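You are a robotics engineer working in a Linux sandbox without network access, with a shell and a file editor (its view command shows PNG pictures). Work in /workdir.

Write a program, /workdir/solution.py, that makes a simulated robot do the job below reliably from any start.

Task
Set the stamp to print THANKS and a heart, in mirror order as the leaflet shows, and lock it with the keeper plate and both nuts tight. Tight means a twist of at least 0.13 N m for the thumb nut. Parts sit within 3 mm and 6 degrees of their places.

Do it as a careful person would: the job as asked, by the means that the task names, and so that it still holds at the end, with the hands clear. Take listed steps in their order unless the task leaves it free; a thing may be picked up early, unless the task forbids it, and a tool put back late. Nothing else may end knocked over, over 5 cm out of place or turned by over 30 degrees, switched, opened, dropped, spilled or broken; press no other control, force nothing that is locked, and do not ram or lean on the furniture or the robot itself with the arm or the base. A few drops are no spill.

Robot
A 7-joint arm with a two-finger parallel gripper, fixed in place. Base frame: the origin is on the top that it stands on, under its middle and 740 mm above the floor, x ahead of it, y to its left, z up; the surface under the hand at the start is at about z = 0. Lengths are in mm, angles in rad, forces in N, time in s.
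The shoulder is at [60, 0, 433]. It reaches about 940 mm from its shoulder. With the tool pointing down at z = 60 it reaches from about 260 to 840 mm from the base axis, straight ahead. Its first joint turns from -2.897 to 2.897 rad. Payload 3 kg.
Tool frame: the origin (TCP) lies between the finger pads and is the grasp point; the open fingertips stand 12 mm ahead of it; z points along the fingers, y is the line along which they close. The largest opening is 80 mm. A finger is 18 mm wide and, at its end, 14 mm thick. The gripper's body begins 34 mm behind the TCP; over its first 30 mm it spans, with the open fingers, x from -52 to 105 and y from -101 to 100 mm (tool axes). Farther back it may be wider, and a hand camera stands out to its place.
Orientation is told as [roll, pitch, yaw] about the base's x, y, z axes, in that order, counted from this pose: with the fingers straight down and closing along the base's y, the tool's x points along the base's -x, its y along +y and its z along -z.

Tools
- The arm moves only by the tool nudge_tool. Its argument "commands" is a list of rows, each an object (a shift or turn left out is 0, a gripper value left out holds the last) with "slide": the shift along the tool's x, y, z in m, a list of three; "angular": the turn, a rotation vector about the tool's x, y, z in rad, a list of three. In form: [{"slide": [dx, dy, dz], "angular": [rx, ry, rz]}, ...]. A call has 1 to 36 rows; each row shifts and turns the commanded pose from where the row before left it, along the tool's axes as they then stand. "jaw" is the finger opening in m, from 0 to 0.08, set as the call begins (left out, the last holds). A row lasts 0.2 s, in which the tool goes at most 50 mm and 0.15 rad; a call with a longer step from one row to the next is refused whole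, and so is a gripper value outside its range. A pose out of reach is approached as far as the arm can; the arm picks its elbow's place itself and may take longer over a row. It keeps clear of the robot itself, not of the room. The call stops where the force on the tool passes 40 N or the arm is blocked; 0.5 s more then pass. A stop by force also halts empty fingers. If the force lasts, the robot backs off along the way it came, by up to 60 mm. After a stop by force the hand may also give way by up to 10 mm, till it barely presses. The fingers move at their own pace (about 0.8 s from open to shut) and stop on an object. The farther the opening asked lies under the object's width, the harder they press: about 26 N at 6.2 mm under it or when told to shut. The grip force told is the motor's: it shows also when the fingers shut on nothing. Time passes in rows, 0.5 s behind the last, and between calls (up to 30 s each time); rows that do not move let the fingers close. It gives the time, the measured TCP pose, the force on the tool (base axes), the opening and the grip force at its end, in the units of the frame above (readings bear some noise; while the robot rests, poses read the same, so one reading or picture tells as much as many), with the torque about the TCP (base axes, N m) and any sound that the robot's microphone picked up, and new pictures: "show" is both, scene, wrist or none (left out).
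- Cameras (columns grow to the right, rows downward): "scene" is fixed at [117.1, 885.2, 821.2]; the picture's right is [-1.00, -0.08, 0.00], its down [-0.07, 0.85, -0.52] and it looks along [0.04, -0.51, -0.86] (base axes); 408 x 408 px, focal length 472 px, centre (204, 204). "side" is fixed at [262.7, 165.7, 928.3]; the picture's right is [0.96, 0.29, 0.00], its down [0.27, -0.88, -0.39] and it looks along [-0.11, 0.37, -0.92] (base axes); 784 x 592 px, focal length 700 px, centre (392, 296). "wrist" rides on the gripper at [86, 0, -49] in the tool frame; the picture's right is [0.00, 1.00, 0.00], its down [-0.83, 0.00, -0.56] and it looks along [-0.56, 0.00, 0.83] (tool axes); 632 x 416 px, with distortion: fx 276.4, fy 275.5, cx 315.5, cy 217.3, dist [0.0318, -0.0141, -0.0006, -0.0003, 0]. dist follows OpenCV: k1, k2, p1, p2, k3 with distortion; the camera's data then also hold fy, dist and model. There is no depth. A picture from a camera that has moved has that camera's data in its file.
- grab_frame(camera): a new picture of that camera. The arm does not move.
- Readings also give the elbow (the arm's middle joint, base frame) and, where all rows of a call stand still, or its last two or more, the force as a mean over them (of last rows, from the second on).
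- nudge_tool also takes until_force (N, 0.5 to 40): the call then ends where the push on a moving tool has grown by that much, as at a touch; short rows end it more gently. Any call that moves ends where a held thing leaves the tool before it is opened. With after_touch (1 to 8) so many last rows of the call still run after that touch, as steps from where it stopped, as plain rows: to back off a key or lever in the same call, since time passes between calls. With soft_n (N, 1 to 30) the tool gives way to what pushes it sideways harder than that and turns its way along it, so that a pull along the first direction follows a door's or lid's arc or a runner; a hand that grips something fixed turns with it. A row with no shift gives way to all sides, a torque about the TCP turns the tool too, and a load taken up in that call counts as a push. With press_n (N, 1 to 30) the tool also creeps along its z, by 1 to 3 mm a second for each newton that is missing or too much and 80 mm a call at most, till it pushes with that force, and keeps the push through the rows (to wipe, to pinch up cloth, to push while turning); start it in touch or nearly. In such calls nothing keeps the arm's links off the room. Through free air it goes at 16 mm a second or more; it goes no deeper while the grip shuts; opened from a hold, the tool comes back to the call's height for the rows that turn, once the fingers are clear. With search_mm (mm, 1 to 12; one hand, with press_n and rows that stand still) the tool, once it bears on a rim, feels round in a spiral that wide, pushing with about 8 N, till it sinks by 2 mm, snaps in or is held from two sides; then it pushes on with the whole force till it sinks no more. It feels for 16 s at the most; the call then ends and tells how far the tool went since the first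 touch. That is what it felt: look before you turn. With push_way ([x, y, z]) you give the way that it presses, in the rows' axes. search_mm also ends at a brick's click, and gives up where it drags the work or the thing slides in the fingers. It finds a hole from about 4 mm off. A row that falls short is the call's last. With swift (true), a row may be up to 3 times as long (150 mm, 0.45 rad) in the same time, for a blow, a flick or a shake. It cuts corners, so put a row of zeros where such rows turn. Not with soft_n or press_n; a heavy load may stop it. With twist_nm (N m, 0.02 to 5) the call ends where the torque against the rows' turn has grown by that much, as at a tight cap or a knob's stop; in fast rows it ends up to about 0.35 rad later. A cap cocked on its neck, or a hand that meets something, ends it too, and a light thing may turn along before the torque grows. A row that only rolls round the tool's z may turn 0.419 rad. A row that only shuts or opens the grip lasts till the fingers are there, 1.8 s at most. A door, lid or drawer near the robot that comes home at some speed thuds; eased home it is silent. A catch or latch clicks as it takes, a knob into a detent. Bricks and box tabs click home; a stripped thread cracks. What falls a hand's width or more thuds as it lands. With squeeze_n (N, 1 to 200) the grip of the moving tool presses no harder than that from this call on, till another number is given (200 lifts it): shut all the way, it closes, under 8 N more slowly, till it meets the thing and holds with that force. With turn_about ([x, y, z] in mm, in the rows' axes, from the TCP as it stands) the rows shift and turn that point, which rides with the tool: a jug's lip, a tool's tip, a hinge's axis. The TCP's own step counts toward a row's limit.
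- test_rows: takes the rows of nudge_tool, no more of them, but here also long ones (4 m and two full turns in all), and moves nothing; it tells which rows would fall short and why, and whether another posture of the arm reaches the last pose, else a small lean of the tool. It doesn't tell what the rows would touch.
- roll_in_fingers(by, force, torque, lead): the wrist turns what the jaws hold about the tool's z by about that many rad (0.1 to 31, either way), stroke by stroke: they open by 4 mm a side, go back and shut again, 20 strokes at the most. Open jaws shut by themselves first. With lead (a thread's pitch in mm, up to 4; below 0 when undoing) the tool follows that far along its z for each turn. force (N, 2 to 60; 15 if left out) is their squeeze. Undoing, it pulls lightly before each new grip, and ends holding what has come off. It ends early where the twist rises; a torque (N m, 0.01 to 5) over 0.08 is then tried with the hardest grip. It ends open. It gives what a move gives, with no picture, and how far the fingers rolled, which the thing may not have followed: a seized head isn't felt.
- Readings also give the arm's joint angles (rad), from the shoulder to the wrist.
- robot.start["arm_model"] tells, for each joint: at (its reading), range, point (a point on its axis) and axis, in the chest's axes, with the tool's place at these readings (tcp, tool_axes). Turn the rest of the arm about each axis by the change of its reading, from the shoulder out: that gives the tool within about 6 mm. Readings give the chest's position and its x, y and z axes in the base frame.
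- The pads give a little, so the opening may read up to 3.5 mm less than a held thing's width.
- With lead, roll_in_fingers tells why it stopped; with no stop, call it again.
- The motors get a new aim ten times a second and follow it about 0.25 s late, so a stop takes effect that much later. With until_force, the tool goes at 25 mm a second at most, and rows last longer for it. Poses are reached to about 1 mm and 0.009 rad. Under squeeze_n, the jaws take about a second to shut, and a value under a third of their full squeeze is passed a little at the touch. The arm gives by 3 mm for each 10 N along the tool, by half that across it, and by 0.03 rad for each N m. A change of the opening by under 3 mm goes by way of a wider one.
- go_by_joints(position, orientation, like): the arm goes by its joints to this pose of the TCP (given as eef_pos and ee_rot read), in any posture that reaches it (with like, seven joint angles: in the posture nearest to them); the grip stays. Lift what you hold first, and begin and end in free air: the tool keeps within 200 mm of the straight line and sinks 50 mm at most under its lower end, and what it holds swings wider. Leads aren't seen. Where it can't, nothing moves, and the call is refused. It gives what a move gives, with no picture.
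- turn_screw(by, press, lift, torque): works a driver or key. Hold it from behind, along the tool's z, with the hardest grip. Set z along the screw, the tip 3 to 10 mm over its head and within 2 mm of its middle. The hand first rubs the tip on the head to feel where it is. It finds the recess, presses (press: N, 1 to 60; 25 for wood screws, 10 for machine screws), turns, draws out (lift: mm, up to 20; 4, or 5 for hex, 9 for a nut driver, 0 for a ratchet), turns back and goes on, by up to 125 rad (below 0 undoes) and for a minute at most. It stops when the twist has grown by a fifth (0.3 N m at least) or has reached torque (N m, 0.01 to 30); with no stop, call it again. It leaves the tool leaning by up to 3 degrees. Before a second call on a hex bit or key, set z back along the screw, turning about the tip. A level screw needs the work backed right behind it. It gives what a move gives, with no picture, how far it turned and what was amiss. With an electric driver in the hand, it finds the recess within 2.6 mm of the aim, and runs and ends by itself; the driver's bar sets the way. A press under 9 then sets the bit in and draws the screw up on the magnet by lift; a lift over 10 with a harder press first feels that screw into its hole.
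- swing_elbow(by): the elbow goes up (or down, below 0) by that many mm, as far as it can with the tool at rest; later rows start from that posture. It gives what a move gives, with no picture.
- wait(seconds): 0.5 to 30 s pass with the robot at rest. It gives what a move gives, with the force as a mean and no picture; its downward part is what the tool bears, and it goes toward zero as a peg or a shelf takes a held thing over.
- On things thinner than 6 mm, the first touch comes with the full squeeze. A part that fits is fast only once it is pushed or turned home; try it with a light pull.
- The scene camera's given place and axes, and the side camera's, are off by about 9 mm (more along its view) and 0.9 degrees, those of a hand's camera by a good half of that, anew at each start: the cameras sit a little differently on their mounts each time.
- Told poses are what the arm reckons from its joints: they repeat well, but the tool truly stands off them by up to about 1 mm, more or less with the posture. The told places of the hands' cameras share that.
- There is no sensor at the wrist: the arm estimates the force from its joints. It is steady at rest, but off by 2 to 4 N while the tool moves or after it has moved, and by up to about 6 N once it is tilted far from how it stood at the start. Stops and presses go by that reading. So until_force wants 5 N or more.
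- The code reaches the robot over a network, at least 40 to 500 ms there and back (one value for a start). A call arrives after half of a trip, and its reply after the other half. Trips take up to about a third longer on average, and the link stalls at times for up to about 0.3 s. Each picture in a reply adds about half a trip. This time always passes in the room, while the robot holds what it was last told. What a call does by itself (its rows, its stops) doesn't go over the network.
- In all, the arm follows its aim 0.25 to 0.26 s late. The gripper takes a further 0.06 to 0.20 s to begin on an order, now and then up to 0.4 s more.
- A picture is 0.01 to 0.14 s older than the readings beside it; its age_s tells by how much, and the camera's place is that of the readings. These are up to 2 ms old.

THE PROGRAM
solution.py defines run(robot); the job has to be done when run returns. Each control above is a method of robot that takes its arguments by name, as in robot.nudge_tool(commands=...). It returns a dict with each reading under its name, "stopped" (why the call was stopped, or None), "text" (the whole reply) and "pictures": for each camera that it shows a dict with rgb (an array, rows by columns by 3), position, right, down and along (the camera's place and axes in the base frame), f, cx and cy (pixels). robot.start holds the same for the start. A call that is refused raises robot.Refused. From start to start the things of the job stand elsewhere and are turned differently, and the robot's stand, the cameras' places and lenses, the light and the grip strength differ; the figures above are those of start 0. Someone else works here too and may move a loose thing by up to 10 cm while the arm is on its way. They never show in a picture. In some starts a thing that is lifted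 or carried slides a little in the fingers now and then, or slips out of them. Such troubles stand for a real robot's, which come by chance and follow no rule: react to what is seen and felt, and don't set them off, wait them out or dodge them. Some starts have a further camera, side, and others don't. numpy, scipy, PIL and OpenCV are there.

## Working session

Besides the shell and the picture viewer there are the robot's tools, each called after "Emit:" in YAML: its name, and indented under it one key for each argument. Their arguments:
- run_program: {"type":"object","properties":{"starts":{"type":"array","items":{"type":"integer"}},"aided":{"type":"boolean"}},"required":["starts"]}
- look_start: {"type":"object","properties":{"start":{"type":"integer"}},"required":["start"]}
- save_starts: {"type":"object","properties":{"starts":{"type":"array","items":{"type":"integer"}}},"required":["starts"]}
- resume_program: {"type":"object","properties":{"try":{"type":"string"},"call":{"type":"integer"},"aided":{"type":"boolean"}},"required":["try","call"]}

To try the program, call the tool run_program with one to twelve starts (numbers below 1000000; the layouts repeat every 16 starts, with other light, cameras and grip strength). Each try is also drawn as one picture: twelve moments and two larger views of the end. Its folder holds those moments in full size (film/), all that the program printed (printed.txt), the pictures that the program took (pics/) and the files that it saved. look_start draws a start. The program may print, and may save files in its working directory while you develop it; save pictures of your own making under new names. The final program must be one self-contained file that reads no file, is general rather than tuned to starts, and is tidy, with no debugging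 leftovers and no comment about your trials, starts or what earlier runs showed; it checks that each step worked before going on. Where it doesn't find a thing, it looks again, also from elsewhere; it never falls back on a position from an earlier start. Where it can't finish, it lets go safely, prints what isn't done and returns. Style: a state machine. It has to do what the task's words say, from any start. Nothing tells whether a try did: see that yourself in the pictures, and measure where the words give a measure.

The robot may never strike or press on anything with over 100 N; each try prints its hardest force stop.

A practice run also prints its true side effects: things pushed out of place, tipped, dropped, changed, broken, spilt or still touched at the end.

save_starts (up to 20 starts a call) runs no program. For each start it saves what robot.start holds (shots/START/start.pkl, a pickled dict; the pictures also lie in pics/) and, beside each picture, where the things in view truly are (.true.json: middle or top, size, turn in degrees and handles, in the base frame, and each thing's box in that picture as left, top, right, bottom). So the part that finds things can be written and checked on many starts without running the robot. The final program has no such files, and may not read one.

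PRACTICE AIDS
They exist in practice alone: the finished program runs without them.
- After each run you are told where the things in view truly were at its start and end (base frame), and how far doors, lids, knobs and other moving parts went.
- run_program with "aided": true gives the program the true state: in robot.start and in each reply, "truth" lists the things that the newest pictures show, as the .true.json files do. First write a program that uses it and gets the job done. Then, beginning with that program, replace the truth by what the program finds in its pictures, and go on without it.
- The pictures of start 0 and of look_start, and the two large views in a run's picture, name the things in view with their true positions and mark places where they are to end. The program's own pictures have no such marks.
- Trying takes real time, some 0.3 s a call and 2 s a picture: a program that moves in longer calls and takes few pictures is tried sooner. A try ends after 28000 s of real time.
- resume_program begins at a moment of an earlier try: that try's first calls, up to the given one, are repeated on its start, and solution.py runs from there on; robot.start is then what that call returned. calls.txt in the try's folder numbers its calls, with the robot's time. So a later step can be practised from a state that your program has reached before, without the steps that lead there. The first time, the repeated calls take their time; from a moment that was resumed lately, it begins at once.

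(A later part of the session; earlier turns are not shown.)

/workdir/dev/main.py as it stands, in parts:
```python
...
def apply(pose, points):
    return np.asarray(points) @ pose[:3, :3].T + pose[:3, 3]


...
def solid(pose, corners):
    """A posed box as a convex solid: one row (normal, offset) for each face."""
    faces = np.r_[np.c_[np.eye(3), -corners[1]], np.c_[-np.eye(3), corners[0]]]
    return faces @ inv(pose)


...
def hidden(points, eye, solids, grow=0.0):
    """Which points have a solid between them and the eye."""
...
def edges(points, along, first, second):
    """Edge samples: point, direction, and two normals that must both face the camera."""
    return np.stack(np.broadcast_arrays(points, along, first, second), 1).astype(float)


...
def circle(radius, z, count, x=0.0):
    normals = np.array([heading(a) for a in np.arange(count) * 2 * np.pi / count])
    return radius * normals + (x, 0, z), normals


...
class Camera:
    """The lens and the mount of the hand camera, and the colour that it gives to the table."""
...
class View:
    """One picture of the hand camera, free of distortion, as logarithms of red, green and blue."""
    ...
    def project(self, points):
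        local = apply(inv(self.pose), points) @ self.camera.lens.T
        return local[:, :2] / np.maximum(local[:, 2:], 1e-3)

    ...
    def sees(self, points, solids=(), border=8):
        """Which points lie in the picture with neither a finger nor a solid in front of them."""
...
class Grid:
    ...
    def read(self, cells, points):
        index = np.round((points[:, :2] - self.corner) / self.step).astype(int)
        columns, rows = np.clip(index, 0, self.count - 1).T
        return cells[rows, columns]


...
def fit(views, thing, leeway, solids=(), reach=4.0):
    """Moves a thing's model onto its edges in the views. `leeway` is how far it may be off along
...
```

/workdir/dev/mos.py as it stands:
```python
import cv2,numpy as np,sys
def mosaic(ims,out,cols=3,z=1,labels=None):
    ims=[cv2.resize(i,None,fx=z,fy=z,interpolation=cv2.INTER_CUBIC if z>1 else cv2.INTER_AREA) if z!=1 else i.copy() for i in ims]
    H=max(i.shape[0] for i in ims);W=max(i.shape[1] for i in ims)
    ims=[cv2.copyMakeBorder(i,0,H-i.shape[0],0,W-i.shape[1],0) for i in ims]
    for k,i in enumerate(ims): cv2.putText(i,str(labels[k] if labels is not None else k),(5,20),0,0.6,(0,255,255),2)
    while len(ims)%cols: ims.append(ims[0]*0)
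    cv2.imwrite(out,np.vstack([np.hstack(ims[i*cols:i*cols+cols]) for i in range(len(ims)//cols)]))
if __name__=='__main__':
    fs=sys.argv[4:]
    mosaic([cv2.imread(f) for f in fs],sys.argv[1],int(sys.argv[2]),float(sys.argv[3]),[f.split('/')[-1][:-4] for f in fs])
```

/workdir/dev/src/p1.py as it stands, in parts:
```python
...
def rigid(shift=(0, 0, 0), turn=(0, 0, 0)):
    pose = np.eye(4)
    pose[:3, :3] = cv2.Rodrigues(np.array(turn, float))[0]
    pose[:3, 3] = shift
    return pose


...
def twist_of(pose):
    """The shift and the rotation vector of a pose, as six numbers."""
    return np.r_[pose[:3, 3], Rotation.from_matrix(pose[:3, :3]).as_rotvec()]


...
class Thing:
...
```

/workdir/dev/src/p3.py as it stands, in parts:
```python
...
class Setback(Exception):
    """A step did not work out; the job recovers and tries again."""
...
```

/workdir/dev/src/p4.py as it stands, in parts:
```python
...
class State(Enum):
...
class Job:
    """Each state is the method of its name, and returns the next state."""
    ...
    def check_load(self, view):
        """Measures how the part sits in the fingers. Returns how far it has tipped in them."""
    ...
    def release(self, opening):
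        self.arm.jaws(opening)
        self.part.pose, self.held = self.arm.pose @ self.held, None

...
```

```bash
cd /workdir; sed -n 1,420p dev/src/p4.py
```

```text
# ---------------------------------------------------------------------------------------------
# Grips and places
# ---------------------------------------------------------------------------------------------

FLIP = upright(0, 0, 0, np.pi)
BLOCK_PITCH = 18.1
ENTRY_GAP = 2.5                        # a block goes in this far from its neighbour, then slides up
NUT_START = 25.1                       # height of a nut's underside where it meets the thread
NUT_HOLD = 15.0                        # height of the TCP over a gripped nut's underside
CLOSE_VIEW = 270.0                     # a camera this near tells glyphs and edges for sure


@dataclass(eq=False)
class Grip:
    hold: np.ndarray                   # the tool's pose in the part's frame
    width: float                       # what the shut fingers read
    opening: float
    direct: bool                       # the part can go to its place in this grip
    cost: float


def hold(x, height, pitch, turn):
    """A tool pose over a part, with the lowest corner of the pads as high as for no pitch."""
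    lift = 12 * (np.cos(pitch) - 1) + 9 * abs(np.sin(pitch))
    return upright(x, 0, 0, turn) @ pose_of([0, 0, height + lift, 0, pitch, 0])


def grips_for(name):
    pitches, quarters = (0, 0.25, -0.25, 0.5, 0.72), np.arange(4) * np.pi / 2
    if name == 'plate':
        return [Grip(hold(x, 12.5, 0, turn), 43.4, opening, True, abs(x) / 10 + (60 - opening) / 8)
                for x in (0, 15, -15) for turn in (0, np.pi) for opening in (60, 52)]
    if name == 'nut':
        return [Grip(hold(0, NUT_HOLD - bool(pitch), pitch, turn), 21.3, opening, not pitch,
                     3 * abs(pitch) + (38 - opening) / 8)
                for pitch in pitches for turn in np.arange(12) * np.pi / 6 for opening in (38, 29)]
    grips = []
    for pitch, turn, skew, height, gap in itertools.product(pitches, quarters, (0, 0.3, -0.3), (21, 27.5), (18, 9)):
        across = abs(np.sin(turn)) > 0.5
        direct = not (pitch or skew or across)
        width = 17.7 if across else 21.7
        grips.append(Grip(hold(-2 * direct, height, pitch, turn + skew), width, width + gap + 18 * abs(skew), direct,
                          3 * abs(pitch) + 5 * abs(skew) + (height - 21) / 4 + (18 - gap) / 8))
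    return grips


def viewpoints(camera, point, distance_away, pitches=(0.15, 0.45, -0.15)):
    """Stances from which the hand camera has the point just above the middle of its picture."""
    for pitch, turn in itertools.product(pitches, np.linspace(*YAW_RANGE, 15)[1:-1]):
        stance = np.array([0, 0, 0, 0, pitch, azimuth(point) + turn])
        stance[:3] = point - apply(pose_of(stance) @ camera.mount, distance_away * np.array([0, -0.08, 1]))
        yield stance


# ---------------------------------------------------------------------------------------------
# The job
# ---------------------------------------------------------------------------------------------

class State(Enum):
    SURVEY = auto()
    CALIBRATE = auto()
    CHOOSE = auto()
    APPROACH = auto()
    SEARCH = auto()
    GRIP = auto()
    PUT_ASIDE = auto()
    SET_BLOCK = auto()
    SET_PLATE = auto()
    SET_NUT = auto()
    TIGHTEN = auto()
    INSPECT = auto()
    RECOVER = auto()
    GIVE_UP = auto()
    END = auto()


class Job:
    """Each state is the method of its name, and returns the next state."""

    def __init__(self, robot):
        self.robot, self.arm, self.room = robot, Arm(robot), Room()
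        self.camera = self.arm.camera
        self.pairs = []                # stereo pairs of the survey
        self.frame = self.plate = self.rest = None
        self.bare = None               # a grid, and each cell's distance from clutter
        self.loose = []                # blocks and nuts that lie about
        self.built = {}                # glyph, 'plate' or a stud's x: the part's pose in the frame
        self.tight = set()
        self.wanted = self.stud = self.part = self.grip_plan = None
        self.held = None               # the pose, in the tool frame, of the part in the fingers
        self.last_seen = None
        self.searched, self.failed_grips, self.setbacks = [], [], 0

    def run(self):
        state = State.SURVEY
        while state is not State.END:
            dbg('STATE', state.name, self.wanted, self.arm.reply['clock'])
            try:
                state = getattr(self, state.name.lower())()
            except (Setback, self.robot.Refused) as trouble:
                print(f'{state.name} ({self.wanted}): {trouble}')
                dbg('SETBACK', trouble)
                self.setbacks += 1
                if state is State.GIVE_UP:
                    break
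                state = State.RECOVER if self.setbacks < 6 else State.GIVE_UP

    # -- what is where ------------------------------------------------------------------------

    def built_things(self):
        return [Thing(key if key in SHAPES else 'nut', self.frame.pose @ pose) for key, pose in self.built.items()]

    def obstacles(self, but=None):
        things = [self.frame, self.rest, *self.built_things(), *self.loose]
        if 'plate' not in self.built and not (self.held is not None and self.wanted == 'plate'):
            things.append(self.plate)
        return solids_of(thing for thing in things if thing is not but)

    def load_solids(self, view):
        return [] if self.held is None else Thing(self.part.name, view.tool @ self.held).solids

    def measure(self, view, thing):
        """Fits a block or nut that a close view shows, on whichever surface suits it best."""
        top = thing.place + (NUT_HIGH if thing.name == 'nut' else GLYPH_LEVEL) * Z
        ray = (top - view.eye) / (top - view.eye)[2]
        others = solids_of([self.frame, *self.built_things()]) + self.load_solids(view)
        fits = []
        for level in (0, POCKET_FLOOR, FRAME_TOP, REST_TOP + PLATE_THICK, FRAME_TOP + PLATE_THICK):
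            guess = Thing(thing.name, rigid(ray * level) @ thing.pose)
            under = distance(guess.place[None], solids_of([self.frame, self.plate, self.rest]))[0]
            if not level or under < 8:
                hiding = others if level != POCKET_FLOOR else others[1:]
                fits.append(fit([view], guess, LEVEL, hiding))
        best = max(fits, key=lambda f: f.support)
        dbg('   measure', thing.name, thing.scores[thing.name], best.pose[:3, 3], np.degrees(yaw_of(best.pose)), [round(float(f.support), 2) for f in fits])
        if best.support > 0.5:
            thing.pose, thing.measured = best.pose, True

    def note(self, view):
        """Updates the list of loose parts from a view."""
        built = [faces - (0, 0, 0, 2) for faces in solids_of(self.built_things())]
        screens = self.room.screens + built + self.load_solids(view)
        grid = Grid(view.ground(600), min(view.eye[2], 420), 1)
        found = [thing for finder in (find_blocks, find_nuts) for thing in finder(view, grid, self.room.table, screens)]
        for thing in found:
            if thing.seen_from < CLOSE_VIEW:
                self.measure(view, thing)
        for old in list(self.loose):
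            away = norm(view.eye - old.place)
            corners = apply(old.pose, box_points(slab(13, 13, 10, 24), 30))
            in_view = view.sees(corners, screens).all() and (np.abs(old.place[:2] - grid.centre) < grid.half - 25).all()
            twins = [new for new in found if norm(new.place[:2] - old.place[:2]) < 16]
            same_glyph = old.name != 'nut' and any(new.measured and new.name == old.name for new in found)
            if twins and not twins[0].measured and old.seen_from < away:
                found.remove(twins[0])
            elif twins or (old.measured and same_glyph) or (in_view and away < CLOSE_VIEW):
                self.loose.remove(old)
        self.loose += [thing for thing in found if thing.measured or thing.seen_from > 0.75 * CLOSE_VIEW]

    def refit(self, view, thing, others):
        """Corrects the frame or the plate from a view; false if it isn't where it was."""
        others = self.room.screens + others + solids_of(self.loose) + self.load_solids(view)
        seen = fit([view], thing, (1.5, 1.5, 0.05, 1e-4, 1e-4, 0.02), others, reach=5)
        dbg('   refit', thing.name, twist_of(inv(thing.pose) @ seen.pose) * (1, 1, 1, 57, 57, 57), seen.support)
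        if seen.support > 0.5:
            thing.pose = upright(*seen.pose[:2, 3], thing.place[2], yaw_of(seen.pose))
        return seen.support > 0.5

    def refit_frame(self, view):
        covers = self.built_things() + [self.plate] * (self.wanted != 'plate' and 'plate' not in self.built)
        return self.refit(view, self.frame, solids_of(covers))

    def locate_frame(self):
        """Looks at the whole frame, wherever near its last place it now stands."""
        for away in (220, 330):
            view = self.look_at(self.frame.place, away)
            if self.refit_frame(view):
                return view
            yaw = yaw_of(self.frame.pose)
            score, pose = find_outline(view, 'frame', self.room.table, self.frame.place, 130, self.room.screens,
                                       yaw + np.arange(-np.pi / 2, np.pi / 2, 0.035))
            before, self.frame.pose = self.frame.pose, pose
            if score > 0.4 and self.refit_frame(view):
                return view
            self.frame.pose = before
        raise Setback('the frame is not where it was')

    # -- getting about ------------------------------------------------------------------------

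    def front(self, opening=None):
        points = [box_points(corners, 30) for corners in finger_boxes(opening or self.arm.opening)]
        if self.held is not None:
            points += [apply(self.held, box_points(corners, 30)) for corners in self.part.shape.boxes]
        return np.vstack(points)

    def way_to(self, goal, onward=(), opening=None):
        """A way to the goal that is free and that the arm can follow, and then onward; or None."""
        for way in itertools.islice(self.room.ways(self.arm.stance, goal, self.front(opening)), 3):
            if self.arm.can_follow([*way, *onward]):
                return way
        return None

    def follow(self, way, look=False, **options):
        return self.arm.move(way, BRISK if self.held is None else CARRYING, look, **options)

    def go(self, goal, look=False):
        way = self.way_to(goal)
        if way is None:
            raise Setback('no free way')
        return self.follow(way, look)

    def look_at(self, point, away, yaw=None, pitches=(0.15, 0.45, -0.15)):
        """A view of a point, from the free stance whose yaw is nearest to the one given."""
        front, options = self.front(), []
        for stance in viewpoints(self.camera, point, away, pitches):
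            stance = self.room.lifted(stance, front)
            eye = (pose_of(stance) @ self.camera.mount)[:3, 3]
            if self.room.slack(stance, front) > 0 and not hidden(point[None] + 20 * Z, eye, self.room.screens)[0]:
                turn = stance[5] - self.arm.stance[5] if yaw is None else wrap(stance[5] - yaw)
                options.append((abs(turn) + 2 * abs(stance[4] - pitches[0]) + self.room.overhang(stance) / 10, stance))
        for _, stance in sorted(options, key=lambda option: option[0])[:8]:
            way = self.way_to(stance)
            if way is not None:
                return self.follow(way, look=True)
        raise Setback('no stance to look from')

    def rise(self, height, look=False):
        return self.follow([raised(self.arm.aim, height)], look)

    # -- states: finding out how things stand -------------------------------------------------

    def survey(self):
        """Looks over the table from above the leaflets, until frame, plate and a leaflet are found."""
        self.arm.move([np.r_[self.arm.aim[:2], 400, self.arm.aim[3:]]], jaw=0.004)
        scene = self.robot.start['pictures']['scene']
        middle = scene['position'] - scene['along'] * scene['position'][2] / scene['along'][2]
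        bearing, radius, best, done = azimuth(middle), 430.0, {}, []
        for count, offset in enumerate((0, 0, -0.5, 0.5, -1.0, 1.0, -1.5, 1.5, -2.0, 2.0)):
            station = np.clip(bearing + offset, -2.3, 1.85)
            if count >= 4 and len(best) == 2 and self.room.leaflets:
                break
            if all(abs(station - other) > 0.22 for other in done):
                done.append(station)
                self.pairs.append(self.stereo_pair(station, radius + 20 * (self.setbacks % 3)))
            if count >= 3:
                self.room.leaflets = find_leaflets(self.pairs)
                best = self.find_frame_and_plate()
            elif not count:
                score, pose = find_outline(self.pairs[-1][0], 'plate', REST_TOP, self.pairs[-1][0].ground(600), 340)
                if score > 0.6:
                    bearing = azimuth(pose[:3, 3]) + 0.1
                    radius = np.clip(norm((pose[:3, 3] - SHOULDER)[:2]), 430, 500)
        if len(best) < 2:
            raise Setback('frame and plate were not both found')
        self.frame, self.plate = best['frame'], best['plate']
        dbg('   found', self.frame.place, self.plate.place, [(p[:2, 3].round(), round(np.degrees(yaw_of(p))), round(l), round(r)) for p, l, r in self.room.leaflets])
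        return State.CALIBRATE

    def stereo_pair(self, bearing, radius):
        def stance(bearing, radius):
            return np.r_[SHOULDER[:2] + radius * heading(bearing)[:2], 400, 0, 0.3, bearing]

        arc = [stance(b, radius) for b in np.linspace(azimuth(self.arm.aim), bearing, 5)[1:]]
        way = [s + (self.arm.aim - stance(azimuth(self.arm.aim), radius)) * share
               for s, share in zip(arc, (0.75, 0.5, 0.25, 0))]
        return self.arm.move(way, look=True), self.arm.move([stance(bearing, radius + 60)], look=True)

    def find_frame_and_plate(self):
        found = {}
        for name, z in (('plate', REST_TOP), ('frame', 0)):
            screens = [faces - (0, 0, 0, 10) for faces in self.room.solids + solids_of(found.values())]
            score, pose = max((find_outline(view, name, z, view.ground(600), 340, screens) for view, _ in self.pairs),
                              key=lambda match: match[0])
            dbg('   outline', name, score, pose[:3, 3])
            if score > 0.6:
                found[name] = Thing(name, pose)
        return found

    def calibrate(self):
        """Views the frame from all sides to learn how the camera sits, then maps the table."""
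        far = [view for pair in self.pairs for view in pair]
        turns = [yaw_of(self.frame.pose) + quarter * np.pi / 2 for quarter in range(4)]
        turns.sort(key=lambda yaw: stance_of(upright(*self.frame.place, yaw) @ rigid(turn=np.pi * Y))[5])
        near = [self.look_at(self.frame.place, 200, yaw, pitches)
                for yaw, pitches in zip(turns, itertools.cycle([(0, 0.3), (0.4, 0.15)]))]
        self.room.table, agreeing = calibrate(self.camera, far + near, [self.frame, self.plate], self.room.screens)
        dbg('   mount', self.camera.mount[:3, 3], self.room.table, agreeing, self.frame.place, np.degrees(yaw_of(self.frame.pose)))
        if agreeing < 5:
            raise Setback('the views of the frame do not agree')
        self.camera.mount_error, self.room.margin = 1.0, 14.0
        self.room.leaflets = find_leaflets(self.pairs) or self.room.leaflets
        dbg('   leaflets', [apply(p, [(l, 0, 0), (r, 0, 0)])[:, :2].round().ravel() for p, l, r in self.room.leaflets])
        if self.room.leaflets:
            pose, *_ = min(self.room.leaflets, key=lambda l: distance(self.frame.place[None], [leaflet_solid(*l)])[0])
            if np.cos(yaw_of(pose) - yaw_of(self.frame.pose)) < 0:
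                self.frame.pose = self.frame.pose @ FLIP
        self.rest = Thing('rest', self.plate.pose @ rigid(-REST_TOP * Z))
        self.map_table(far)
        for view in far + near:
            self.note(view)
        dbg('   loose', [(t.name, t.place[:2].round().tolist(), t.measured) for t in self.loose])
        return State.CHOOSE

    def map_table(self, views):
        patches = [view.flatten(Grid(self.frame.place, 200, 4), 0, self.room.screens) for view in views]
        self.camera.table_colour += np.median(np.vstack([colours[seen] for colours, seen in patches]), 0)
        grid = Grid(self.frame.place, 700, 4)
        seen, bare = np.sum([bare_table(view, grid, self.room.screens) for view in views], 0)
        bare = cv2.morphologyEx(((bare > 0) & (2 * bare >= seen)).astype(np.uint8), cv2.MORPH_OPEN, np.ones((3, 3)))
        regions = cv2.connectedComponents(bare)[1]
        around = apply(self.frame.pose, rectangle(160, 70, 0, 10)[0])
        table = np.isin(regions, grid.read(regions, around)) & (bare > 0)
        self.bare = grid, grid.step * cv2.distanceTransform(table.astype(np.uint8), cv2.DIST_L2, 5)
        if table.any():
            self.room.outline = cv2.convexHull(grid.place(*np.nonzero(table)).astype(np.float32))

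    def choose(self):
        """The next step of the leaflet that is not done."""
        step = next((key for key in (*GLYPHS, 'plate', STUD_X, -STUD_X) if key not in self.built), None)
        if step is None:
            self.stud = next((x for x in (STUD_X, -STUD_X) if x not in self.tight), None)
            return State.INSPECT if self.stud is None else State.TIGHTEN
        self.wanted, self.stud = (step, None) if step in SHAPES else ('nut', step)
        return State.APPROACH

    def step_done(self):
        self.searched, self.failed_grips, self.setbacks, self.last_seen = [], [], 0, None
        return State.CHOOSE

    # -- states: picking up -------------------------------------------------------------------

    def place_of(self, name):
        """Where a part belongs, as a pose in the frame."""
        if name == 'plate':
            return rigid(FRAME_TOP * Z)
        if name == 'nut':
            return rigid((self.stud, 0, NUT_START))
        x = POCKET_END - BLOCK_LONG / 2 - 0.1 - BLOCK_PITCH * GLYPHS.index(name)
        if name == GLYPHS[-1]:
            x = (self.built[GLYPHS[-2]][0, 3] - BLOCK_LONG / 2 - POCKET_END) / 2
        return rigid((x, 0, POCKET_FLOOR))

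    def stances_at_place(self, name, grip_hold):
        """The free stances that bring a part, in the given hold, to its place."""
        turns = {'nut': np.arange(12) * np.pi / 6, 'plate': (0, np.pi)}.get(name, (0,))
        stances = [stance_of(self.frame.pose @ self.place_of(name) @ upright(0, 0, 0, t) @ grip_hold) for t in turns]
        return [stance for stance in stances if self.room.slack(stance, self.front()) > 0]

    def finger_room(self, part, grip, pose):
        points = apply(pose @ grip.hold, np.vstack([finger_points(grip.opening), HAND]))
        return min(distance(points, self.obstacles(but=part)).min(), points[:, 2].min() - self.room.table + 1)

    def grip_options(self, part):
        """The grips that have room, best first, as (grip, the part's pose, the tool's stance)."""
        options = []
        poses = [part.pose, part.pose @ FLIP][:1 + (part.name in SAME_UPSIDE_DOWN)]
        for grip, pose in itertools.product(grips_for(part.name), poses):
            stance = stance_of(pose @ grip.hold)
            tried = sum(norm((stance - old) * (1, 1, 1, 40, 40, 40)) < 12 for old in self.failed_grips)
            options.append((grip.cost + 8 * (not grip.direct) + 6 * tried + 0.3 * abs(stance[5] - self.arm.stance[5]),
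                            grip, pose, stance))
        options.sort(key=lambda option: option[0])
        late = []
        for _, grip, pose, stance in options:
            if self.room.slack(stance, self.front(grip.opening)) < 0 or self.finger_room(part, grip, pose) < 1.5:
                continue
            if self.room.overhang(stance) or (grip.direct and not self.stances_at_place(part.name, grip.hold)):
                late.append((grip, pose, stance))
            else:
                yield grip, pose, stance
        yield from sorted(late, key=lambda option: self.room.overhang(option[2]))

    def candidate(self):
        """The loose part that is most likely the wanted one."""
        if self.wanted == 'plate':
            return self.plate
        goal = apply(self.frame.pose, self.place_of(self.wanted)[:3, 3])
        named = [thing for thing in self.loose if thing.name == self.wanted]
        return min(named, key=lambda t: norm(t.place - goal) / 1000 - t.scores[t.name] - t.measured, default=None)

    def approach(self):
        """Hovers over the wanted part, ready to grip, and looks whether it is still there."""
        part = self.candidate()
        if part is None:
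            return State.SEARCH
        self.last_seen = part.place
        for grip, pose, stance in itertools.islice(self.grip_options(part), 25):
            way = self.way_to(raised(stance, 50), [stance], max(grip.opening, self.arm.opening))
            if way is not None:
                break
        else:
            raise Setback('no grip has room')
        dbg('   grip', stance, grip.direct, grip.opening, grip.cost, len(way))
        view = self.follow(way, look=True, jaw=grip.opening / 1000)
        if part is self.plate:
            if not self.refit(view, part, []):
                return State.SEARCH
        else:
            self.note(view)
            if part in self.loose:
                self.loose.remove(part)
            part = self.candidate()
            if part is None or not part.measured:
                return State.APPROACH
        turns = [FLIP] * (part.name in SAME_UPSIDE_DOWN) + [upright(0, 0, 0, yaw_of(pose) - yaw_of(part.pose))] * (part.name == 'nut')
        for now in [part.pose] + [part.pose @ turn for turn in turns]:
            moved = twist_of(inv(pose) @ now)
            if norm(moved[:3]) < 10 and norm(moved[3:]) < 0.2 and self.finger_room(part, grip, now) > 1 \
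                    and self.room.slack(stance_of(now @ grip.hold), self.front()) > -3:
                part.pose, self.part, self.grip_plan = now, part, grip
                return State.GRIP
        return State.APPROACH

    def search(self):
        raise Setback('not found')

    def grip(self):
        """Goes down round the part, shuts the fingers and checks that it is between them."""
        grip, part = self.grip_plan, self.part
        stance = stance_of(part.pose @ grip.hold, self.arm.stance[5])
```

```bash
cd /workdir; sed -n '421,$p' dev/src/p4.py
```

```text
        self.failed_grips.append(stance)
        self.arm.settle(raised(stance, 26), 1.0)
        if self.arm.feel((0, 0, -26), 7):
            raise Setback('the fingers met something on the way down')
        self.arm.settle(stance, 0.8)
        self.arm.jaws(0)
        dbg('   shut', self.arm.stance - stance, self.arm.opening, self.arm.reply['grip_force'])
        if abs(self.arm.opening - grip.width) > 1.5:
            raise Setback(f'the fingers shut to {self.arm.opening} mm')
        self.failed_grips.pop()
        held = inv(grip.hold)
        held[[0, 2], 3] = (inv(self.arm.pose) @ part.pose)[[0, 2], 3]
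        self.held = held
        if part in self.loose:
            self.loose.remove(part)
        if not grip.direct:
            return State.PUT_ASIDE
        return {'plate': State.SET_PLATE, 'nut': State.SET_NUT}.get(part.name, State.SET_BLOCK)

    def check_load(self, view):
        """Measures how the part sits in the fingers. Returns how far it has tipped in them."""
        part = Thing(self.part.name, view.tool @ self.held)
        leeway = (3, 0.3, 3, 0.005, 0.1, 0.005)
        seen = fit([view], part, leeway, reach=5)
        dbg('   load', twist_of(inv(part.pose) @ seen.pose) * (1, 1, 1, 57, 57, 57), seen.support, self.arm.opening)
        if seen.support < 0.5:
            raise Setback('the part is not in the fingers as it was')
        self.held = inv(view.tool) @ seen.pose

    def release(self, opening):
        self.arm.jaws(opening)
        self.part.pose, self.held = self.arm.pose @ self.held, None

    def free_places(self):
        """Spots of bare table near the frame, the handiest first."""
        grid, room = self.bare
        points = grid.points(self.room.table)[(room > 30).ravel()][::7]
        radius = norm((points - SHOULDER)[:, :2], axis=1)
        points = points[(radius > 360) & (radius < 680) & (distance(points + 5 * Z, self.obstacles()) > 42)]
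        cost = norm(points - self.frame.place, axis=1) + 0.5 * norm(points - self.arm.stance[:3], axis=1) \
            - np.minimum(distance(points + 60 * Z, self.room.solids), 130)
        return points[np.argsort(cost)]

    def put_aside(self):
        """Stands the held part on a free spot, from where it can be gripped squarely."""
        now = self.arm.pose @ self.held
        for point, turn in itertools.product(self.free_places()[:300:10], (0, 0.6, -0.6, 1.3, -1.3, 2.2, -2.2)):
            pose = upright(*point, yaw_of(now) + turn + azimuth(point) - azimuth(now[:3, 3]))
            stance = stance_of(pose @ inv(self.held))
            if self.room.slack(stance, self.front(45)) > 10:
                way = self.way_to(raised(stance, 50), [stance])
                if way is not None:
                    break
        else:
            raise Setback('no free spot')
        dbg('   aside', point, stance)
        self.follow([*way, raised(stance, 12)])
        self.arm.feel((0, 0, -20), 5)
        self.release(self.arm.opening + 12)
        self.part.pose = upright(*self.part.place[:2], self.room.table, yaw_of(self.part.pose))
        self.loose.append(self.part)
        self.rise(40)
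        return State.APPROACH

    # -- states: building ---------------------------------------------------------------------

    def carry_over(self, offset):
        """Brings the load to an offset from its place and measures it and the frame there.
        Returns a function that gives the stance for any offset from that place."""
        name = self.part.name
        options = self.stances_at_place(name, inv(self.held))
        if not options:
            raise Setback('no room for the hand at the frame')
        stance = min(options, key=lambda s: abs(s[5] - self.arm.stance[5]) + 0.7 * abs(s[5] - azimuth(s) - 0.8))
        turn = yaw_of(inv(self.frame.pose) @ pose_of(stance) @ self.held)

        def stance_at(dx, dy, dz, yaw=0.0):
            pose = self.frame.pose @ self.place_of(name) @ upright(dx, dy, dz, turn + yaw)
            return stance_of(pose @ inv(self.held), stance[5])

        view = self.go(stance_at(*offset), look=True)
        self.check_load(view)
        if not self.refit_frame(view):
            self.locate_frame()
            return self.carry_over(offset)
        return stance_at

    def load_in_frame(self):
        return inv(self.frame.pose) @ self.arm.pose @ self.held

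    def set_block(self):
        """Lowers the block into the pocket beside the row, slides it up and checks where it sits."""
        name = self.part.name
        gap = ENTRY_GAP * (name != GLYPHS[-1])
        stance_at = self.carry_over((-gap, 0, 38))
        for dx, dy in ((0, 0), (0, 0.8), (0, -0.8), (-0.8, 0), (0.8, 0)):
            self.arm.settle(stance_at(dx - gap, dy, 28 if not gap else 9))
            dbg('   above', self.load_in_frame()[:3, 3], np.degrees(yaw_of(self.load_in_frame())))
            touched = self.arm.feel((0, 0, POCKET_FLOOR - 3 - self.load_in_frame()[2, 3]), 6)
            dbg('   down', touched, self.load_in_frame()[:3, 3], self.arm.reply['ft_force'])
            if self.load_in_frame()[2, 3] < POCKET_FLOOR + 2:
                break
        else:
            raise Setback('the block does not go into the pocket')
        if gap:
            self.arm.move([np.r_[stance_at(0, 0, 0)[:2], self.arm.stance[2] + 0.7, self.arm.aim[3:]]], SLOW)
            self.arm.settle(np.r_[stance_at(0, 0, 0)[:2], self.arm.aim[2:]])
        dbg('   slid', self.load_in_frame()[:3, 3], self.arm.reply['ft_force'])
        self.release(33)
        self.built[name] = rigid(np.r_[(inv(self.frame.pose) @ self.part.pose)[:2, 3], POCKET_FLOOR])
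        view = self.rise(60, look=True)
        self.check_row(view)
        return self.step_done()

    def check_row(self, view):
        self.refit_frame(view)
        things = self.built_things()
        for thing in things:
            seen = fit([view], thing, (1.5, 1, 0.05, 1e-3, 1e-3, 0.03), solids_of(t for t in things if t is not thing) + self.frame.solids[1:])
            local = inv(self.frame.pose) @ seen.pose
            dbg('   row', thing.name, local[:3, 3], np.degrees(yaw_of(local)), seen.support)
            if seen.support > 0.5:
                self.built[thing.name] = local

    def set_plate(self):
        """Lowers the plate over the blocks and the studs."""
        stance_at = self.carry_over((0, -60, 34))
        self.follow([stance_at(0, 0, 30)])
        for dx, dy in ((0, 0), (0, 0.9), (0, -0.9), (-0.9, 0), (0.9, 0)):
            self.arm.settle(stance_at(dx, dy, 22))
            dbg('   above', self.load_in_frame()[:3, 3], np.degrees(yaw_of(self.load_in_frame())))
            touched = self.arm.feel((0, 0, -25), 6)
            dbg('   down', touched, self.load_in_frame()[:3, 3], self.arm.reply['ft_force'], self.arm.reply['wrist_torque'])
            if self.load_in_frame()[2, 3] < FRAME_TOP + 2:
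                break
        else:
            raise Setback('the plate does not go down')
        self.release(56)
        self.built['plate'] = rigid(FRAME_TOP * Z)
        self.rise(50)
        view = self.look_at(self.frame.place, 200)
        self.refit_frame(view)
        seen = fit([view], Thing('plate', self.frame.pose @ self.built['plate']), FREE, solids_of(self.built_things()[:7]))
        dbg('   plate', twist_of(inv(self.frame.pose) @ seen.pose) * (1, 1, 1, 57, 57, 57), seen.support)
        return self.step_done()

    def set_nut(self):
        """Sets the nut on its stud."""
        stance_at = self.carry_over((0, 0, 22))
        self.arm.settle(stance_at(0, 0, 6))
        touched = self.arm.feel((0, 0, -10), 6)
        dbg('   down', touched, self.load_in_frame()[:3, 3], self.arm.reply['ft_force'], self.arm.reply['wrist_torque'])
        return State.END

    def recover(self):
        return State.GIVE_UP

    def give_up(self):
        return State.END


def run(robot):
    Job(robot).run()
```

```bash
cd /workdir; cat dev/lib.py; ls runs/008 runs/008/pics | head -60; tail -25 runs/008/dbg.txt | cut -c1-220; cat runs/008/printed.txt | head -20
```

```text
import sys,pickle,json,time,glob,numpy as np,cv2
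sys.path.insert(0,'/workdir/dev')
from mos import mosaic
src=''.join(open(f).read() for f in sorted(glob.glob('/workdir/dev/src/p?.py')))
open('/workdir/dev/main.py','w').write(src)
from main import *
np.set_printoptions(precision=2,suppress=True,linewidth=170)
def truth(s,extra=()):
    T={}
    for c in ['scene','wrist','side']:
        for t in json.load(open(f'/workdir/shots/{s%16}/pics/000_{c}.true.json'))['things']: T[(t['name'],tuple(t['centre']))]=t
    for r in extra:
        for t in r.get('truth',[]): T[(t['name'],tuple(t['centre']))]=t
    return list(T.values())
SHORT={'stamp frame':'frame','keeper plate':'plate','thumb nut':'nut','heart block':'heart',**{f'letter {c.lower()} block':c for c in 'THANKS'}}
def bgr(view,z=1):
    im=np.clip(view.rgb[...,::-1],0,255).astype(np.uint8)
    return cv2.resize(im,None,fx=z,fy=z,interpolation=cv2.INTER_CUBIC) if z!=1 else im.copy()
def dots(im,uv,z=1,col=(0,0,255),r=1):
    for u in uv:
        if np.abs(u).max()<5000: cv2.circle(im,tuple(((u+.5)*z-.5).round().astype(int).tolist()),r,col,-1)
def overlay(im,view,thing,z=1,solids=(),col=(0,0,255),r=1):
    sh,pose=thing.shape,thing.pose
    eye=apply(inv(pose),view.eye); p,a,f,s=sh.edges.transpose(1,0,2); e=eye-p; e/=norm(e,axis=1)[:,None]
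    k=((f*e).sum(1)>.01)&((s*e).sum(1)>.01)&~hidden(p,eye,[solid(np.eye(4),c) for c in sh.opaque],-.3)
    P=apply(pose,p[k]); dots(im,view.project(P[view.sees(P,solids)]),z,col,r)ls: cannot access 'runs/008': No such file or directory
ls: cannot access 'runs/008/pics': No such file or directory
tail: cannot open 'runs/008/dbg.txt' for reading: No such file or directory
cat: runs/008/printed.txt: No such file or directory
```

```bash
cd /workdir; tail -14 runs/008/calls.txt | cut -c1-200; cat dev/t11.py
```

```text
from lib import *
import main, itertools
L=pickle.load(open('/workdir/runs/006_start13/log.pkl','rb'))
cam=Camera(L[0]); cam.mount=pickle.load(open('/workdir/dev/mount13.pkl','rb')); cam.mount_error=1
V={i:View(cam,L[i]) for i in (4,11,32,33,17,18,19,34,36)}
def shape(rt,rs,c,rh,zh):
    rings = ((rt, NUT_HIGH, (0, 1), (-1, -1)), (rs, NUT_HIGH - c, (1, 1), (-1, 0)),(rs, c, (1, 0), (-1, 1)), (rt, 0, (1, -1), (0, 1)), (rh, zh, (-1, 1), (-1, 1)))
    lines = []
    for radius, z, *faces in rings:
        points, normals = circle(radius, z, round(3 * radius + 8))
        lines.append(edges(points, np.cross(Z, normals), *(out * normals + up * Z for out, up in faces)))
    return Shape(np.vstack(lines), [slab(11, 11, 0, NUT_HIGH)], [])
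res=[]
for p in itertools.product((9.5,9.7,9.9),(10.4,10.6,10.8),(1,1.3),(3.1,3.3),(9.7,10.1)):
    main.SHAPES['nut']=shape(*p); sc=[];P=[]
    for vs,xy in(((4,11,32,33),(680.7,158)),((17,18,19),(339.6,239.4))):
        f=fit([V[i] for i in vs],Thing('nut',upright(*xy,0,0)),LEVEL,reach=2)
        for i in vs:
            o,s,n=edge_offsets(V[i],main.SHAPES['nut'],f.pose,[],1.5); sc.append(np.r_[np.minimum(np.abs(o),1),np.ones(n-len(o))].mean())
    res.append((np.mean(sc),p))
res.sort(); print(*res[:5],sep='\n'); main.SHAPES['nut']=shape(*res[0][1])
for i in (4,11,32,33): print(i,fit([V[i]],Thing('nut',upright(680.7,158,0,0)),LEVEL,reach=2).pose[:3,3],fit([V[i]],Thing('nut',upright(680.7,158,0,0)),(3,3,3,.01,.01,.01),reach=2).pose[:3,3])tail: cannot open 'runs/008/calls.txt' for reading: No such file or directory
```

```bash
cd /workdir; ls runs; d=runs/008*; ls $d; tail -25 $d/dbg.txt | cut -c1-220; tail -12 $d/calls.txt | cut -c1-200; ls $d/pics | tail -8
```

```text
002_start13
003_start13
004_start13
005_start4
006_start13
007_start0
007_start1
007_start10
007_start11
007_start2
007_start3
007_start4
007_start5
007_start6
007_start7
007_start8
007_start9
008_start13
calls.txt
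dbg.txt
film
film.png
log.pkl
pics
printed.txt
solution.py
[61]    measure A 0.86 [444.03  75.37  -0.06] 30.31 [0.91]
[61] STATE GRIP A 122.7
[68]    shut [-0.41  0.14  0.16  0.01 -0.    0.  ] 21.7 23.7
[68] STATE SET_BLOCK A 133.0
[70]    load [-0.21  0.08  1.02 -0.02 -0.03  0.01] 0.76 21.7
[70]    refit frame [-0.22 -0.18  0.01 -0.    0.    0.04] 0.82
[72]    above [16.31 -0.31 16.92] -0.05
[73]    down True [16.13 -0.09  8.92] [-0.1, -1.6, 1.4]
[75]    slid [19.44 -0.05  9.82] [1.2, -0.7, -0.5]
[77]    refit frame [ 0.28  0.04  0.01 -0.   -0.    0.  ] 0.95
[77]    row T [56.27 -0.19  8.  ] -0.51 0.98
[77]    row H [38.13 -0.25  8.  ] 0.38 0.98
[77]    row A [19.63 -0.33  8.  ] -0.05 0.96
[77] STATE CHOOSE A 145.9
[77] STATE APPROACH N 145.9
[78]    grip [792.8  171.34  20.94   0.     0.     0.79] True 39.7 0.0 3
[79]    measure N 0.85 [790.75 170.04  -0.06] 40.15 [0.92]
[79]    measure nut 0.76 [682.05 158.97  -0.06] -0.0 [0.33]
[79] STATE GRIP N 149.3
[85]    shut [-0.38 -0.23 -0.04  0.   -0.   -0.  ] 21.7 24.0
[85] STATE SET_BLOCK N 158.5
[87]    load [-1.01  0.12 -0.21 -0.03  1.84 -0.01] 0.36 21.3
[87] SETBACK the part is not in the fingers as it was
[87] STATE RECOVER N 164.0
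[87] STATE GIVE_UP N 164.0
76 144.4 s nudge_tool
77 145.9 s nudge_tool
78 146.3 s test_rows
79 149.3 s nudge_tool
80 151.0 s nudge_tool
81 153.9 s nudge_tool
82 155.0 s nudge_tool
83 156.1 s nudge_tool
84 157.2 s nudge_tool
85 158.5 s nudge_tool
86 158.7 s test_rows
87 164.0 s nudge_tool
089_wrist.json
089_wrist.png
097_wrist.json
097_wrist.png
100_wrist.json
100_wrist.png
109_wrist.json
109_wrist.png
```

```bash
cd /workdir; cat > dev/hook.py <<'EOF'


# ---- development hook ----
import pickle as _pickle, time as _time, traceback as _tb, os as _os, json as _json, io as _io
class _Logged:
    def __init__(s, robot):
        s._r = robot; s.Refused = robot.Refused; s.start = robot.start; s.log = []; s.base = 0; s._add('start', {}, robot.start)
    def _add(s, name, kw, reply):
        r = dict(reply)
        if r.get('pictures'):
            r['pictures'] = {c: {**p, 'rgb': cv2.imencode('.png', p['rgb'])[1]} for c, p in r['pictures'].items() if c == 'wrist'}
        s.log.append((name, kw, r))
    def __getattr__(s, name):
        f = getattr(s._r, name)
        def call(**kw):
            try: reply = f(**kw)
            except s.Refused as e:
                s.log.append((name, kw, str(e))); raise
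            s._add(name, kw, reply); return reply
        return call
_LOG = _JOB = None
_SNAPS = []
def _plain(x):
    if isinstance(x, (Thing, Grip)): return {'__c': type(x).__name__, 'id': id(x), 'd': _plain(vars(x))}
    if isinstance(x, Grid): return {'__c': 'Grid', 'id': id(x), 'd': dict(vars(x))}
    if isinstance(x, dict): return {k: _plain(v) for k, v in x.items()}
    if isinstance(x, (list, tuple)): return type(x)(_plain(v) for v in x)
    if isinstance(x, np.ndarray): return x.copy() if x.size < 1000 else x
    if isinstance(x, set): return set(x)
    return x
def _revive(x, seen):
    if isinstance(x, dict) and '__c' in x:
        if x['id'] not in seen:
            o = seen[x['id']] = object.__new__(globals()[x['__c']]); o.__dict__.update(_revive(x['d'], seen))
        return seen[x['id']]
    if isinstance(x, dict) and type(x) is dict: return {k: _revive(v, seen) for k, v in x.items()}
    if isinstance(x, (list, tuple)): return type(x)(_revive(v, seen) for v in x)
    return x
def _snapshot(job, state):
    return dict(call=_LOG.base + len(_LOG.log) - 1, state=state, aim=job.arm.aim.copy(), camera=_plain(vars(job.camera)), room=_plain(vars(job.room)),
                job=_plain({k: v for k, v in vars(job).items() if k not in ('robot', 'arm', 'room', 'camera', 'pairs')}))
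def _restore(job, snap):
    seen = {}
    vars(job.camera).update(snap['camera']); vars(job.room).update(_revive(snap['room'], seen)); vars(job).update(_revive(snap['job'], seen))
    job.arm.aim = snap['aim']
def dbg(*a):
    if _LOG is None: print(*[np.round(x, 2) if isinstance(x, (np.ndarray, float, np.floating)) else x for x in a]); return
    if a[0] == 'STATE': _SNAPS.append(_snapshot(_JOB, a[1]))
    with open('dbg.txt', 'a') as f:
        print(f'[{_LOG.base + len(_LOG.log)-1}]', *[np.round(x, 2) if isinstance(x, (np.ndarray, float, np.floating)) else x for x in a], file=f)
RESUME = None
#RESUME#
def run(robot):
    global _LOG, _JOB
    np.set_printoptions(precision=2, suppress=True, linewidth=200)
    _LOG = _Logged(robot)
    try:
        if RESUME is None:
            _JOB = Job(_LOG); _JOB.run()
        else:
            import base64, zlib
            snap = _pickle.loads(zlib.decompress(base64.b64decode(RESUME)))
            _LOG.base = snap['call']
            Camera.__init__ = lambda s, reading: None
            _JOB = Job(_LOG); _restore(_JOB, snap)
            vars(_JOB.camera)['maps'] = cv2.initUndistortRectifyMap(_JOB.camera.lens, np.array([0.0318, -0.0141, -0.0006, -0.0003, 0]), None, _JOB.camera.lens, _JOB.camera.size, cv2.CV_32FC1)
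            if 'experiment' in globals(): experiment(_JOB)
            else: _JOB.run(State[snap['state']])
    except Exception: dbg(_tb.format_exc()); raise
    finally:
        _pickle.dump(_LOG.log, open('log.pkl', 'wb')); _pickle.dump(_SNAPS, open('snaps.pkl', 'wb'))
EOF
cat > dev/mk.sh <<'EOF'
#!/bin/bash
# mk.sh: dev build; mk.sh final: no debug lines; mk.sh resume RUN CALL [experiment.py]: dev build that starts from a snapshot
cd /workdir
if [ "$1" = final ]; then cat dev/src/p?.py | grep -v '^\s*dbg(' > solution.py
else cat dev/src/p?.py dev/hook.py > solution.py; fi
if [ "$1" = resume ]; then python3 - "$2" "$3" "$4" <<'PY'
import sys,glob,pickle,zlib,base64
d=glob.glob(f'/workdir/runs/{sys.argv[1]}*')[0]
snap=[s for s in pickle.load(open(d+'/snaps.pkl','rb')) if s['call']==int(sys.argv[2])][-1]
snap['camera'].pop('maps',None)
s=open('/workdir/solution.py').read().replace('#RESUME#','RESUME = '+repr(base64.b64encode(zlib.compress(pickle.dumps(snap)))))
if sys.argv[3]: s+='\n'+open(sys.argv[3]).read()
open('/workdir/solution.py','w').write(s); print('resume',d,snap['call'],snap['state'])
PY
fi
python3 -m py_compile solution.py && wc -l solution.py
EOF
cat > dev/lib.py <<'EOF'
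import sys,pickle,json,time,glob,numpy as np,cv2
sys.path.insert(0,'/workdir/dev')
from mos import mosaic
src=''.join(open(f).read() for f in sorted(glob.glob('/workdir/dev/src/p?.py')))+open('/workdir/dev/hook.py').read()
open('/workdir/dev/main.py','w').write(src)
import main
from main import *
np.set_printoptions(precision=2,suppress=True,linewidth=170)
def truth(s,extra=()):
    T={}
    for c in ['scene','wrist','side']:
        for t in json.load(open(f'/workdir/shots/{s%16}/pics/000_{c}.true.json'))['things']: T[(t['name'],tuple(t['centre']))]=t
    for r in extra:
        for t in r.get('truth',[]): T[(t['name'],tuple(t['centre']))]=t
    return list(T.values())
SHORT={'stamp frame':'frame','keeper plate':'plate','thumb nut':'nut','heart block':'heart',**{f'letter {c.lower()} block':c for c in 'THANKS'}}
def bgr(view,z=1):
    im=np.clip(view.rgb[...,::-1],0,255).astype(np.uint8)
    return cv2.resize(im,None,fx=z,fy=z,interpolation=cv2.INTER_CUBIC) if z!=1 else im.copy()
def dots(im,uv,z=1,col=(0,0,255),r=1):
    for u in uv:
        if np.abs(u).max()<5000: cv2.circle(im,tuple(((u+.5)*z-.5).round().astype(int).tolist()),r,col,-1)
def overlay(im,view,thing,z=1,solids=(),col=(0,0,255),r=1):
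    sh,pose=thing.shape,thing.pose
    eye=apply(inv(pose),view.eye); p,a,f,s=sh.edges.transpose(1,0,2); e=eye-p; e/=norm(e,axis=1)[:,None]
    k=((f*e).sum(1)>.01)&((s*e).sum(1)>.01)&~hidden(p,eye,[solid(np.eye(4),c) for c in sh.opaque],-.3)
    P=apply(pose,p[k]); dots(im,view.project(P[view.sees(P,solids)]),z,col,r)
def decode(r):
    if isinstance(r,str) or not r.get('pictures'): return r
    return {**r,'pictures':{c:{**p,'rgb':cv2.imdecode(p['rgb'],1)} for c,p in r['pictures'].items()}}
class Run:
    """A logged run: reply(i), view(i), job(i) = the job as of the last state change at or before call i."""
    def __init__(s,tag):
        s.dir=glob.glob(f'/workdir/runs/{tag}*')[0]; s.log=pickle.load(open(s.dir+'/log.pkl','rb'))
        s.snaps=pickle.load(open(s.dir+'/snaps.pkl','rb')); s.base=s.snaps[0]['call'] if s.snaps else 0
    def reply(s,i): return decode(s.log[i-s.base][2])
    def shots(s): return [i+s.base for i,l in enumerate(s.log) if not isinstance(l[2],str) and l[2].get('pictures')]
    def job(s,i):
        snap=[x for x in s.snaps if x['call']<=i][-1]
        class R: start=s.reply(s.shots()[0]); Refused=ZeroDivisionError
        j=Job(R); main._restore(j,snap); 
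        if 'eef_pos' in s.reply(i): j.arm.read(s.reply(i))
        return j
    def view(s,i,job=None): return View((job or s.job(i)).camera,s.reply(i))
EOF
python3 - <<'EOF'
import re
p='/workdir/dev/src/p4.py'; s=open(p).read()
s=s.replace("""    def run(self):
        state = State.SURVEY
""","""    def run(self, state=State.SURVEY):
""")
open(p,'w').write(s)
EOF
cat > dev/replay8.py <<'EOF'
from lib import *
import os
L=pickle.load(open('/workdir/runs/008_start13/log.pkl','rb'))
class Fake:
    Refused=ZeroDivisionError
    def __init__(s):
        s.start=decode(L[0][2]); s.i=0
        s.start['pictures']['scene']=pickle.load(open('/workdir/shots/13/start.pkl','rb'))['pictures']['scene']
    def __getattr__(s,n):
        def f(**kw):
            s.i+=1; assert L[s.i][0]==n,(s.i,n); return decode(L[s.i][2])
        return f
os.makedirs('/tmp/rp',exist_ok=True); os.chdir('/tmp/rp')
t=time.time(); main.run(Fake()); print(time.time()-t)
EOF
cd dev && python3 replay8.py && cp /tmp/rp/snaps.pkl ../runs/008_start13/ && tail -4 /tmp/rp/dbg.txt; ls -la /tmp/rp
```

```text
SET_BLOCK (N): the part is not in the fingers as it was
20.124865531921387
[87]    load [-1.01  0.12 -0.21 -0.03  1.84 -0.01] 0.36 21.3
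[87] SETBACK the part is not in the fingers as it was
[87] STATE RECOVER N 164.0
[87] STATE GIVE_UP N 164.0
total 10284
drwxr-xr-x 2 agent agent    4096 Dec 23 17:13 .
drwxrwxrwt 5 root  root     4096 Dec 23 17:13 ..
-rw-r--r-- 1 agent agent    4721 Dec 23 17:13 dbg.txt
-rw-r--r-- 1 agent agent 7812327 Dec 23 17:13 log.pkl
-rw-r--r-- 1 agent agent 2696120 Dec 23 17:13 snaps.pkl
```

```bash
cd /workdir/dev; cat > t12.py <<'EOF'
from lib import *
import itertools
R=Run('008'); j=R.job(86); v=R.view(87,j)
print(j.held[:3,3], v.opening)
base=v.tool@j.held; res=[]
t=time.time()
for dx,dz,p in itertools.product((-6,-3,0,3,6),(-8,-4,0,4),(-0.2,0,0.2)):
    g=Thing('N',base@rigid((dx,0,dz),p*Y)); f=fit([v],g,(3,0.3,3,0.005,0.1,0.005),reach=5)
    res.append((f.support,twist_of(inv(base)@f.pose)*(1,1,1,57.3,57.3,57.3),f.pose))
print(time.time()-t)
res.sort(key=lambda r:-r[0])
for r in res[:6]: print(round(r[0],2),r[1])
ims=[]
for k,P in ((70,None),(87,res[0][2])):
    jj=R.job(k-1); vv=R.view(k,jj); im=bgr(vv,4); 
    overlay(im,vv,Thing(jj.part.name,P if P is not None else vv.tool@jj.held),4); ims.append(im[120*4:300*4,220*4:420*4])
cv2.imwrite('/tmp/a.png',np.hstack(ims))
EOF
python3 t12.py
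```

```text
[ 1.56 -0.   20.96] 21.3
1.0725128650665283
0.92 [ 0.02 -0.02 -4.38  0.06  2.19  0.05]
0.92 [ 0.05 -0.02 -4.36  0.06  2.19  0.05]
0.91 [ 0.12 -0.01 -4.3   0.06  2.23  0.05]
0.91 [ 0.15 -0.01 -4.27  0.06  2.23  0.06]
0.7 [-0.17 -0.03 -3.71  0.07  7.64  0.04]
0.69 [-0.06 -0.02 -3.62  0.07  7.7   0.04]
```

View /tmp/a.png

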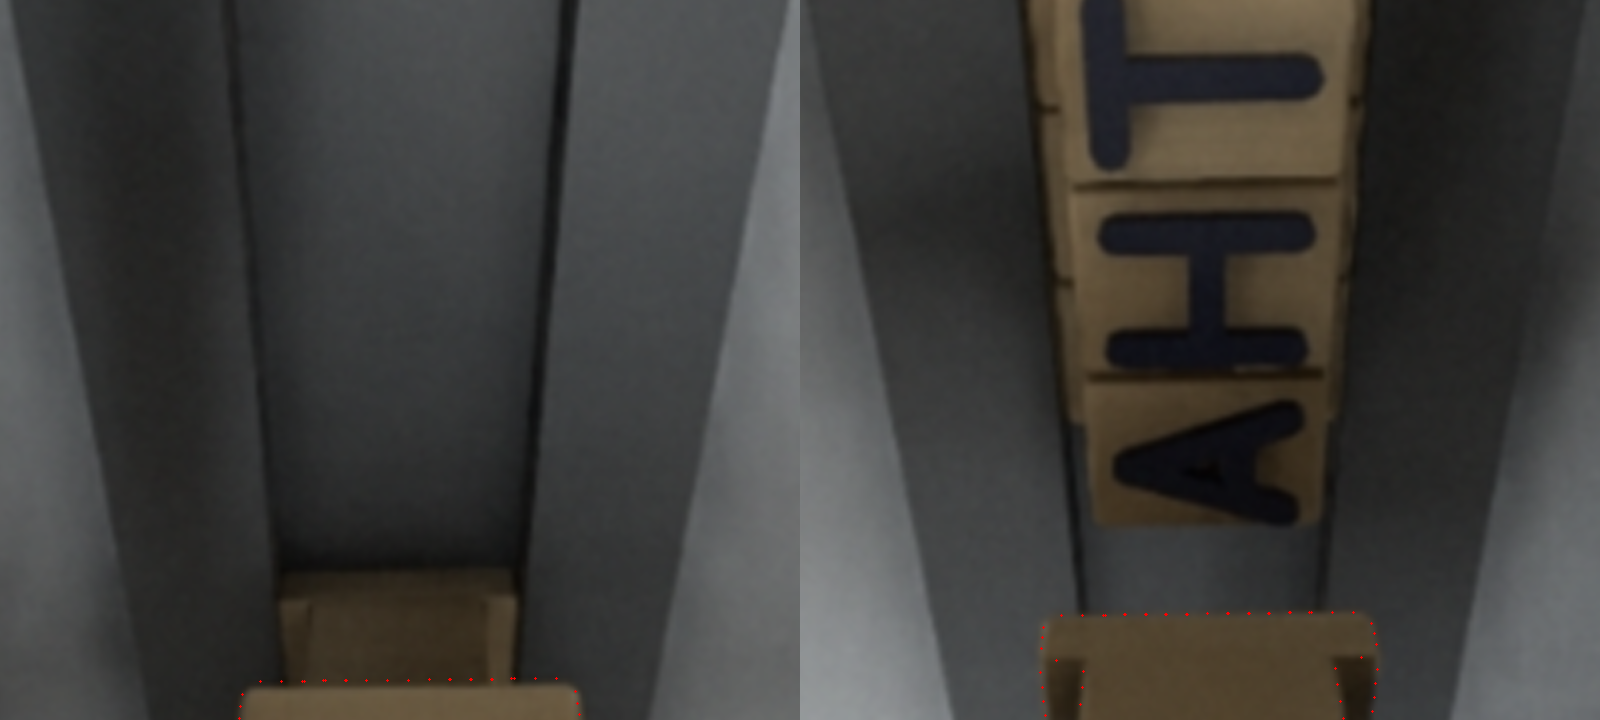

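```bash
cd /workdir; python3 - <<'EOF'
p='/workdir/dev/src/p4.py'; s=open(p).read()
a=s.index("    def check_load(self, view):"); b=s.index("    def release(self")
s=s[:a]+'''    def check_load(self, view):
        """Measures how the part sits in the fingers, where it may have slid or tipped."""
        pivot = np.array([0, 0, 5.0])
        shifts = sorted(itertools.product((0, -3, 3, -6, 6), (0, 3, -3, 6, 9, 12), (0, -0.15, 0.15, -0.35, 0.35)),
                        key=lambda shift: norm(np.array(shift) * (1, 0.6, 20)))
        local = self.held[:3, :3].T
        along_x = abs(local[0, 1]) > 0.7
        leeway = (0.3, 3, 3, 0.1, 0.005, 0.005) if along_x else (3, 0.3, 3, 0.005, 0.1, 0.005)
        best = None
        for dx, dz, tip in shifts:
            guess = view.tool @ rigid(pivot + (dx, 0, dz), tip * Y) @ rigid(-pivot) @ self.held
            seen = fit([view], Thing(self.part.name, guess), leeway, reach=5)
            best = seen if best is None or seen.support > best.support else best
            if best.support > 0.72:
                break
        dbg('   load', twist_of(inv(view.tool @ self.held) @ best.pose) * (1, 1, 1, 57, 57, 57), best.support, self.arm.opening)
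        if best.support < 0.5:
            raise Setback('the part is not in the fingers as it was')
        self.held = inv(view.tool) @ best.pose

'''+s[b:]
open(p,'w').write(s)
EOF
dev/mk.sh
```

```text
1570 solution.py
```

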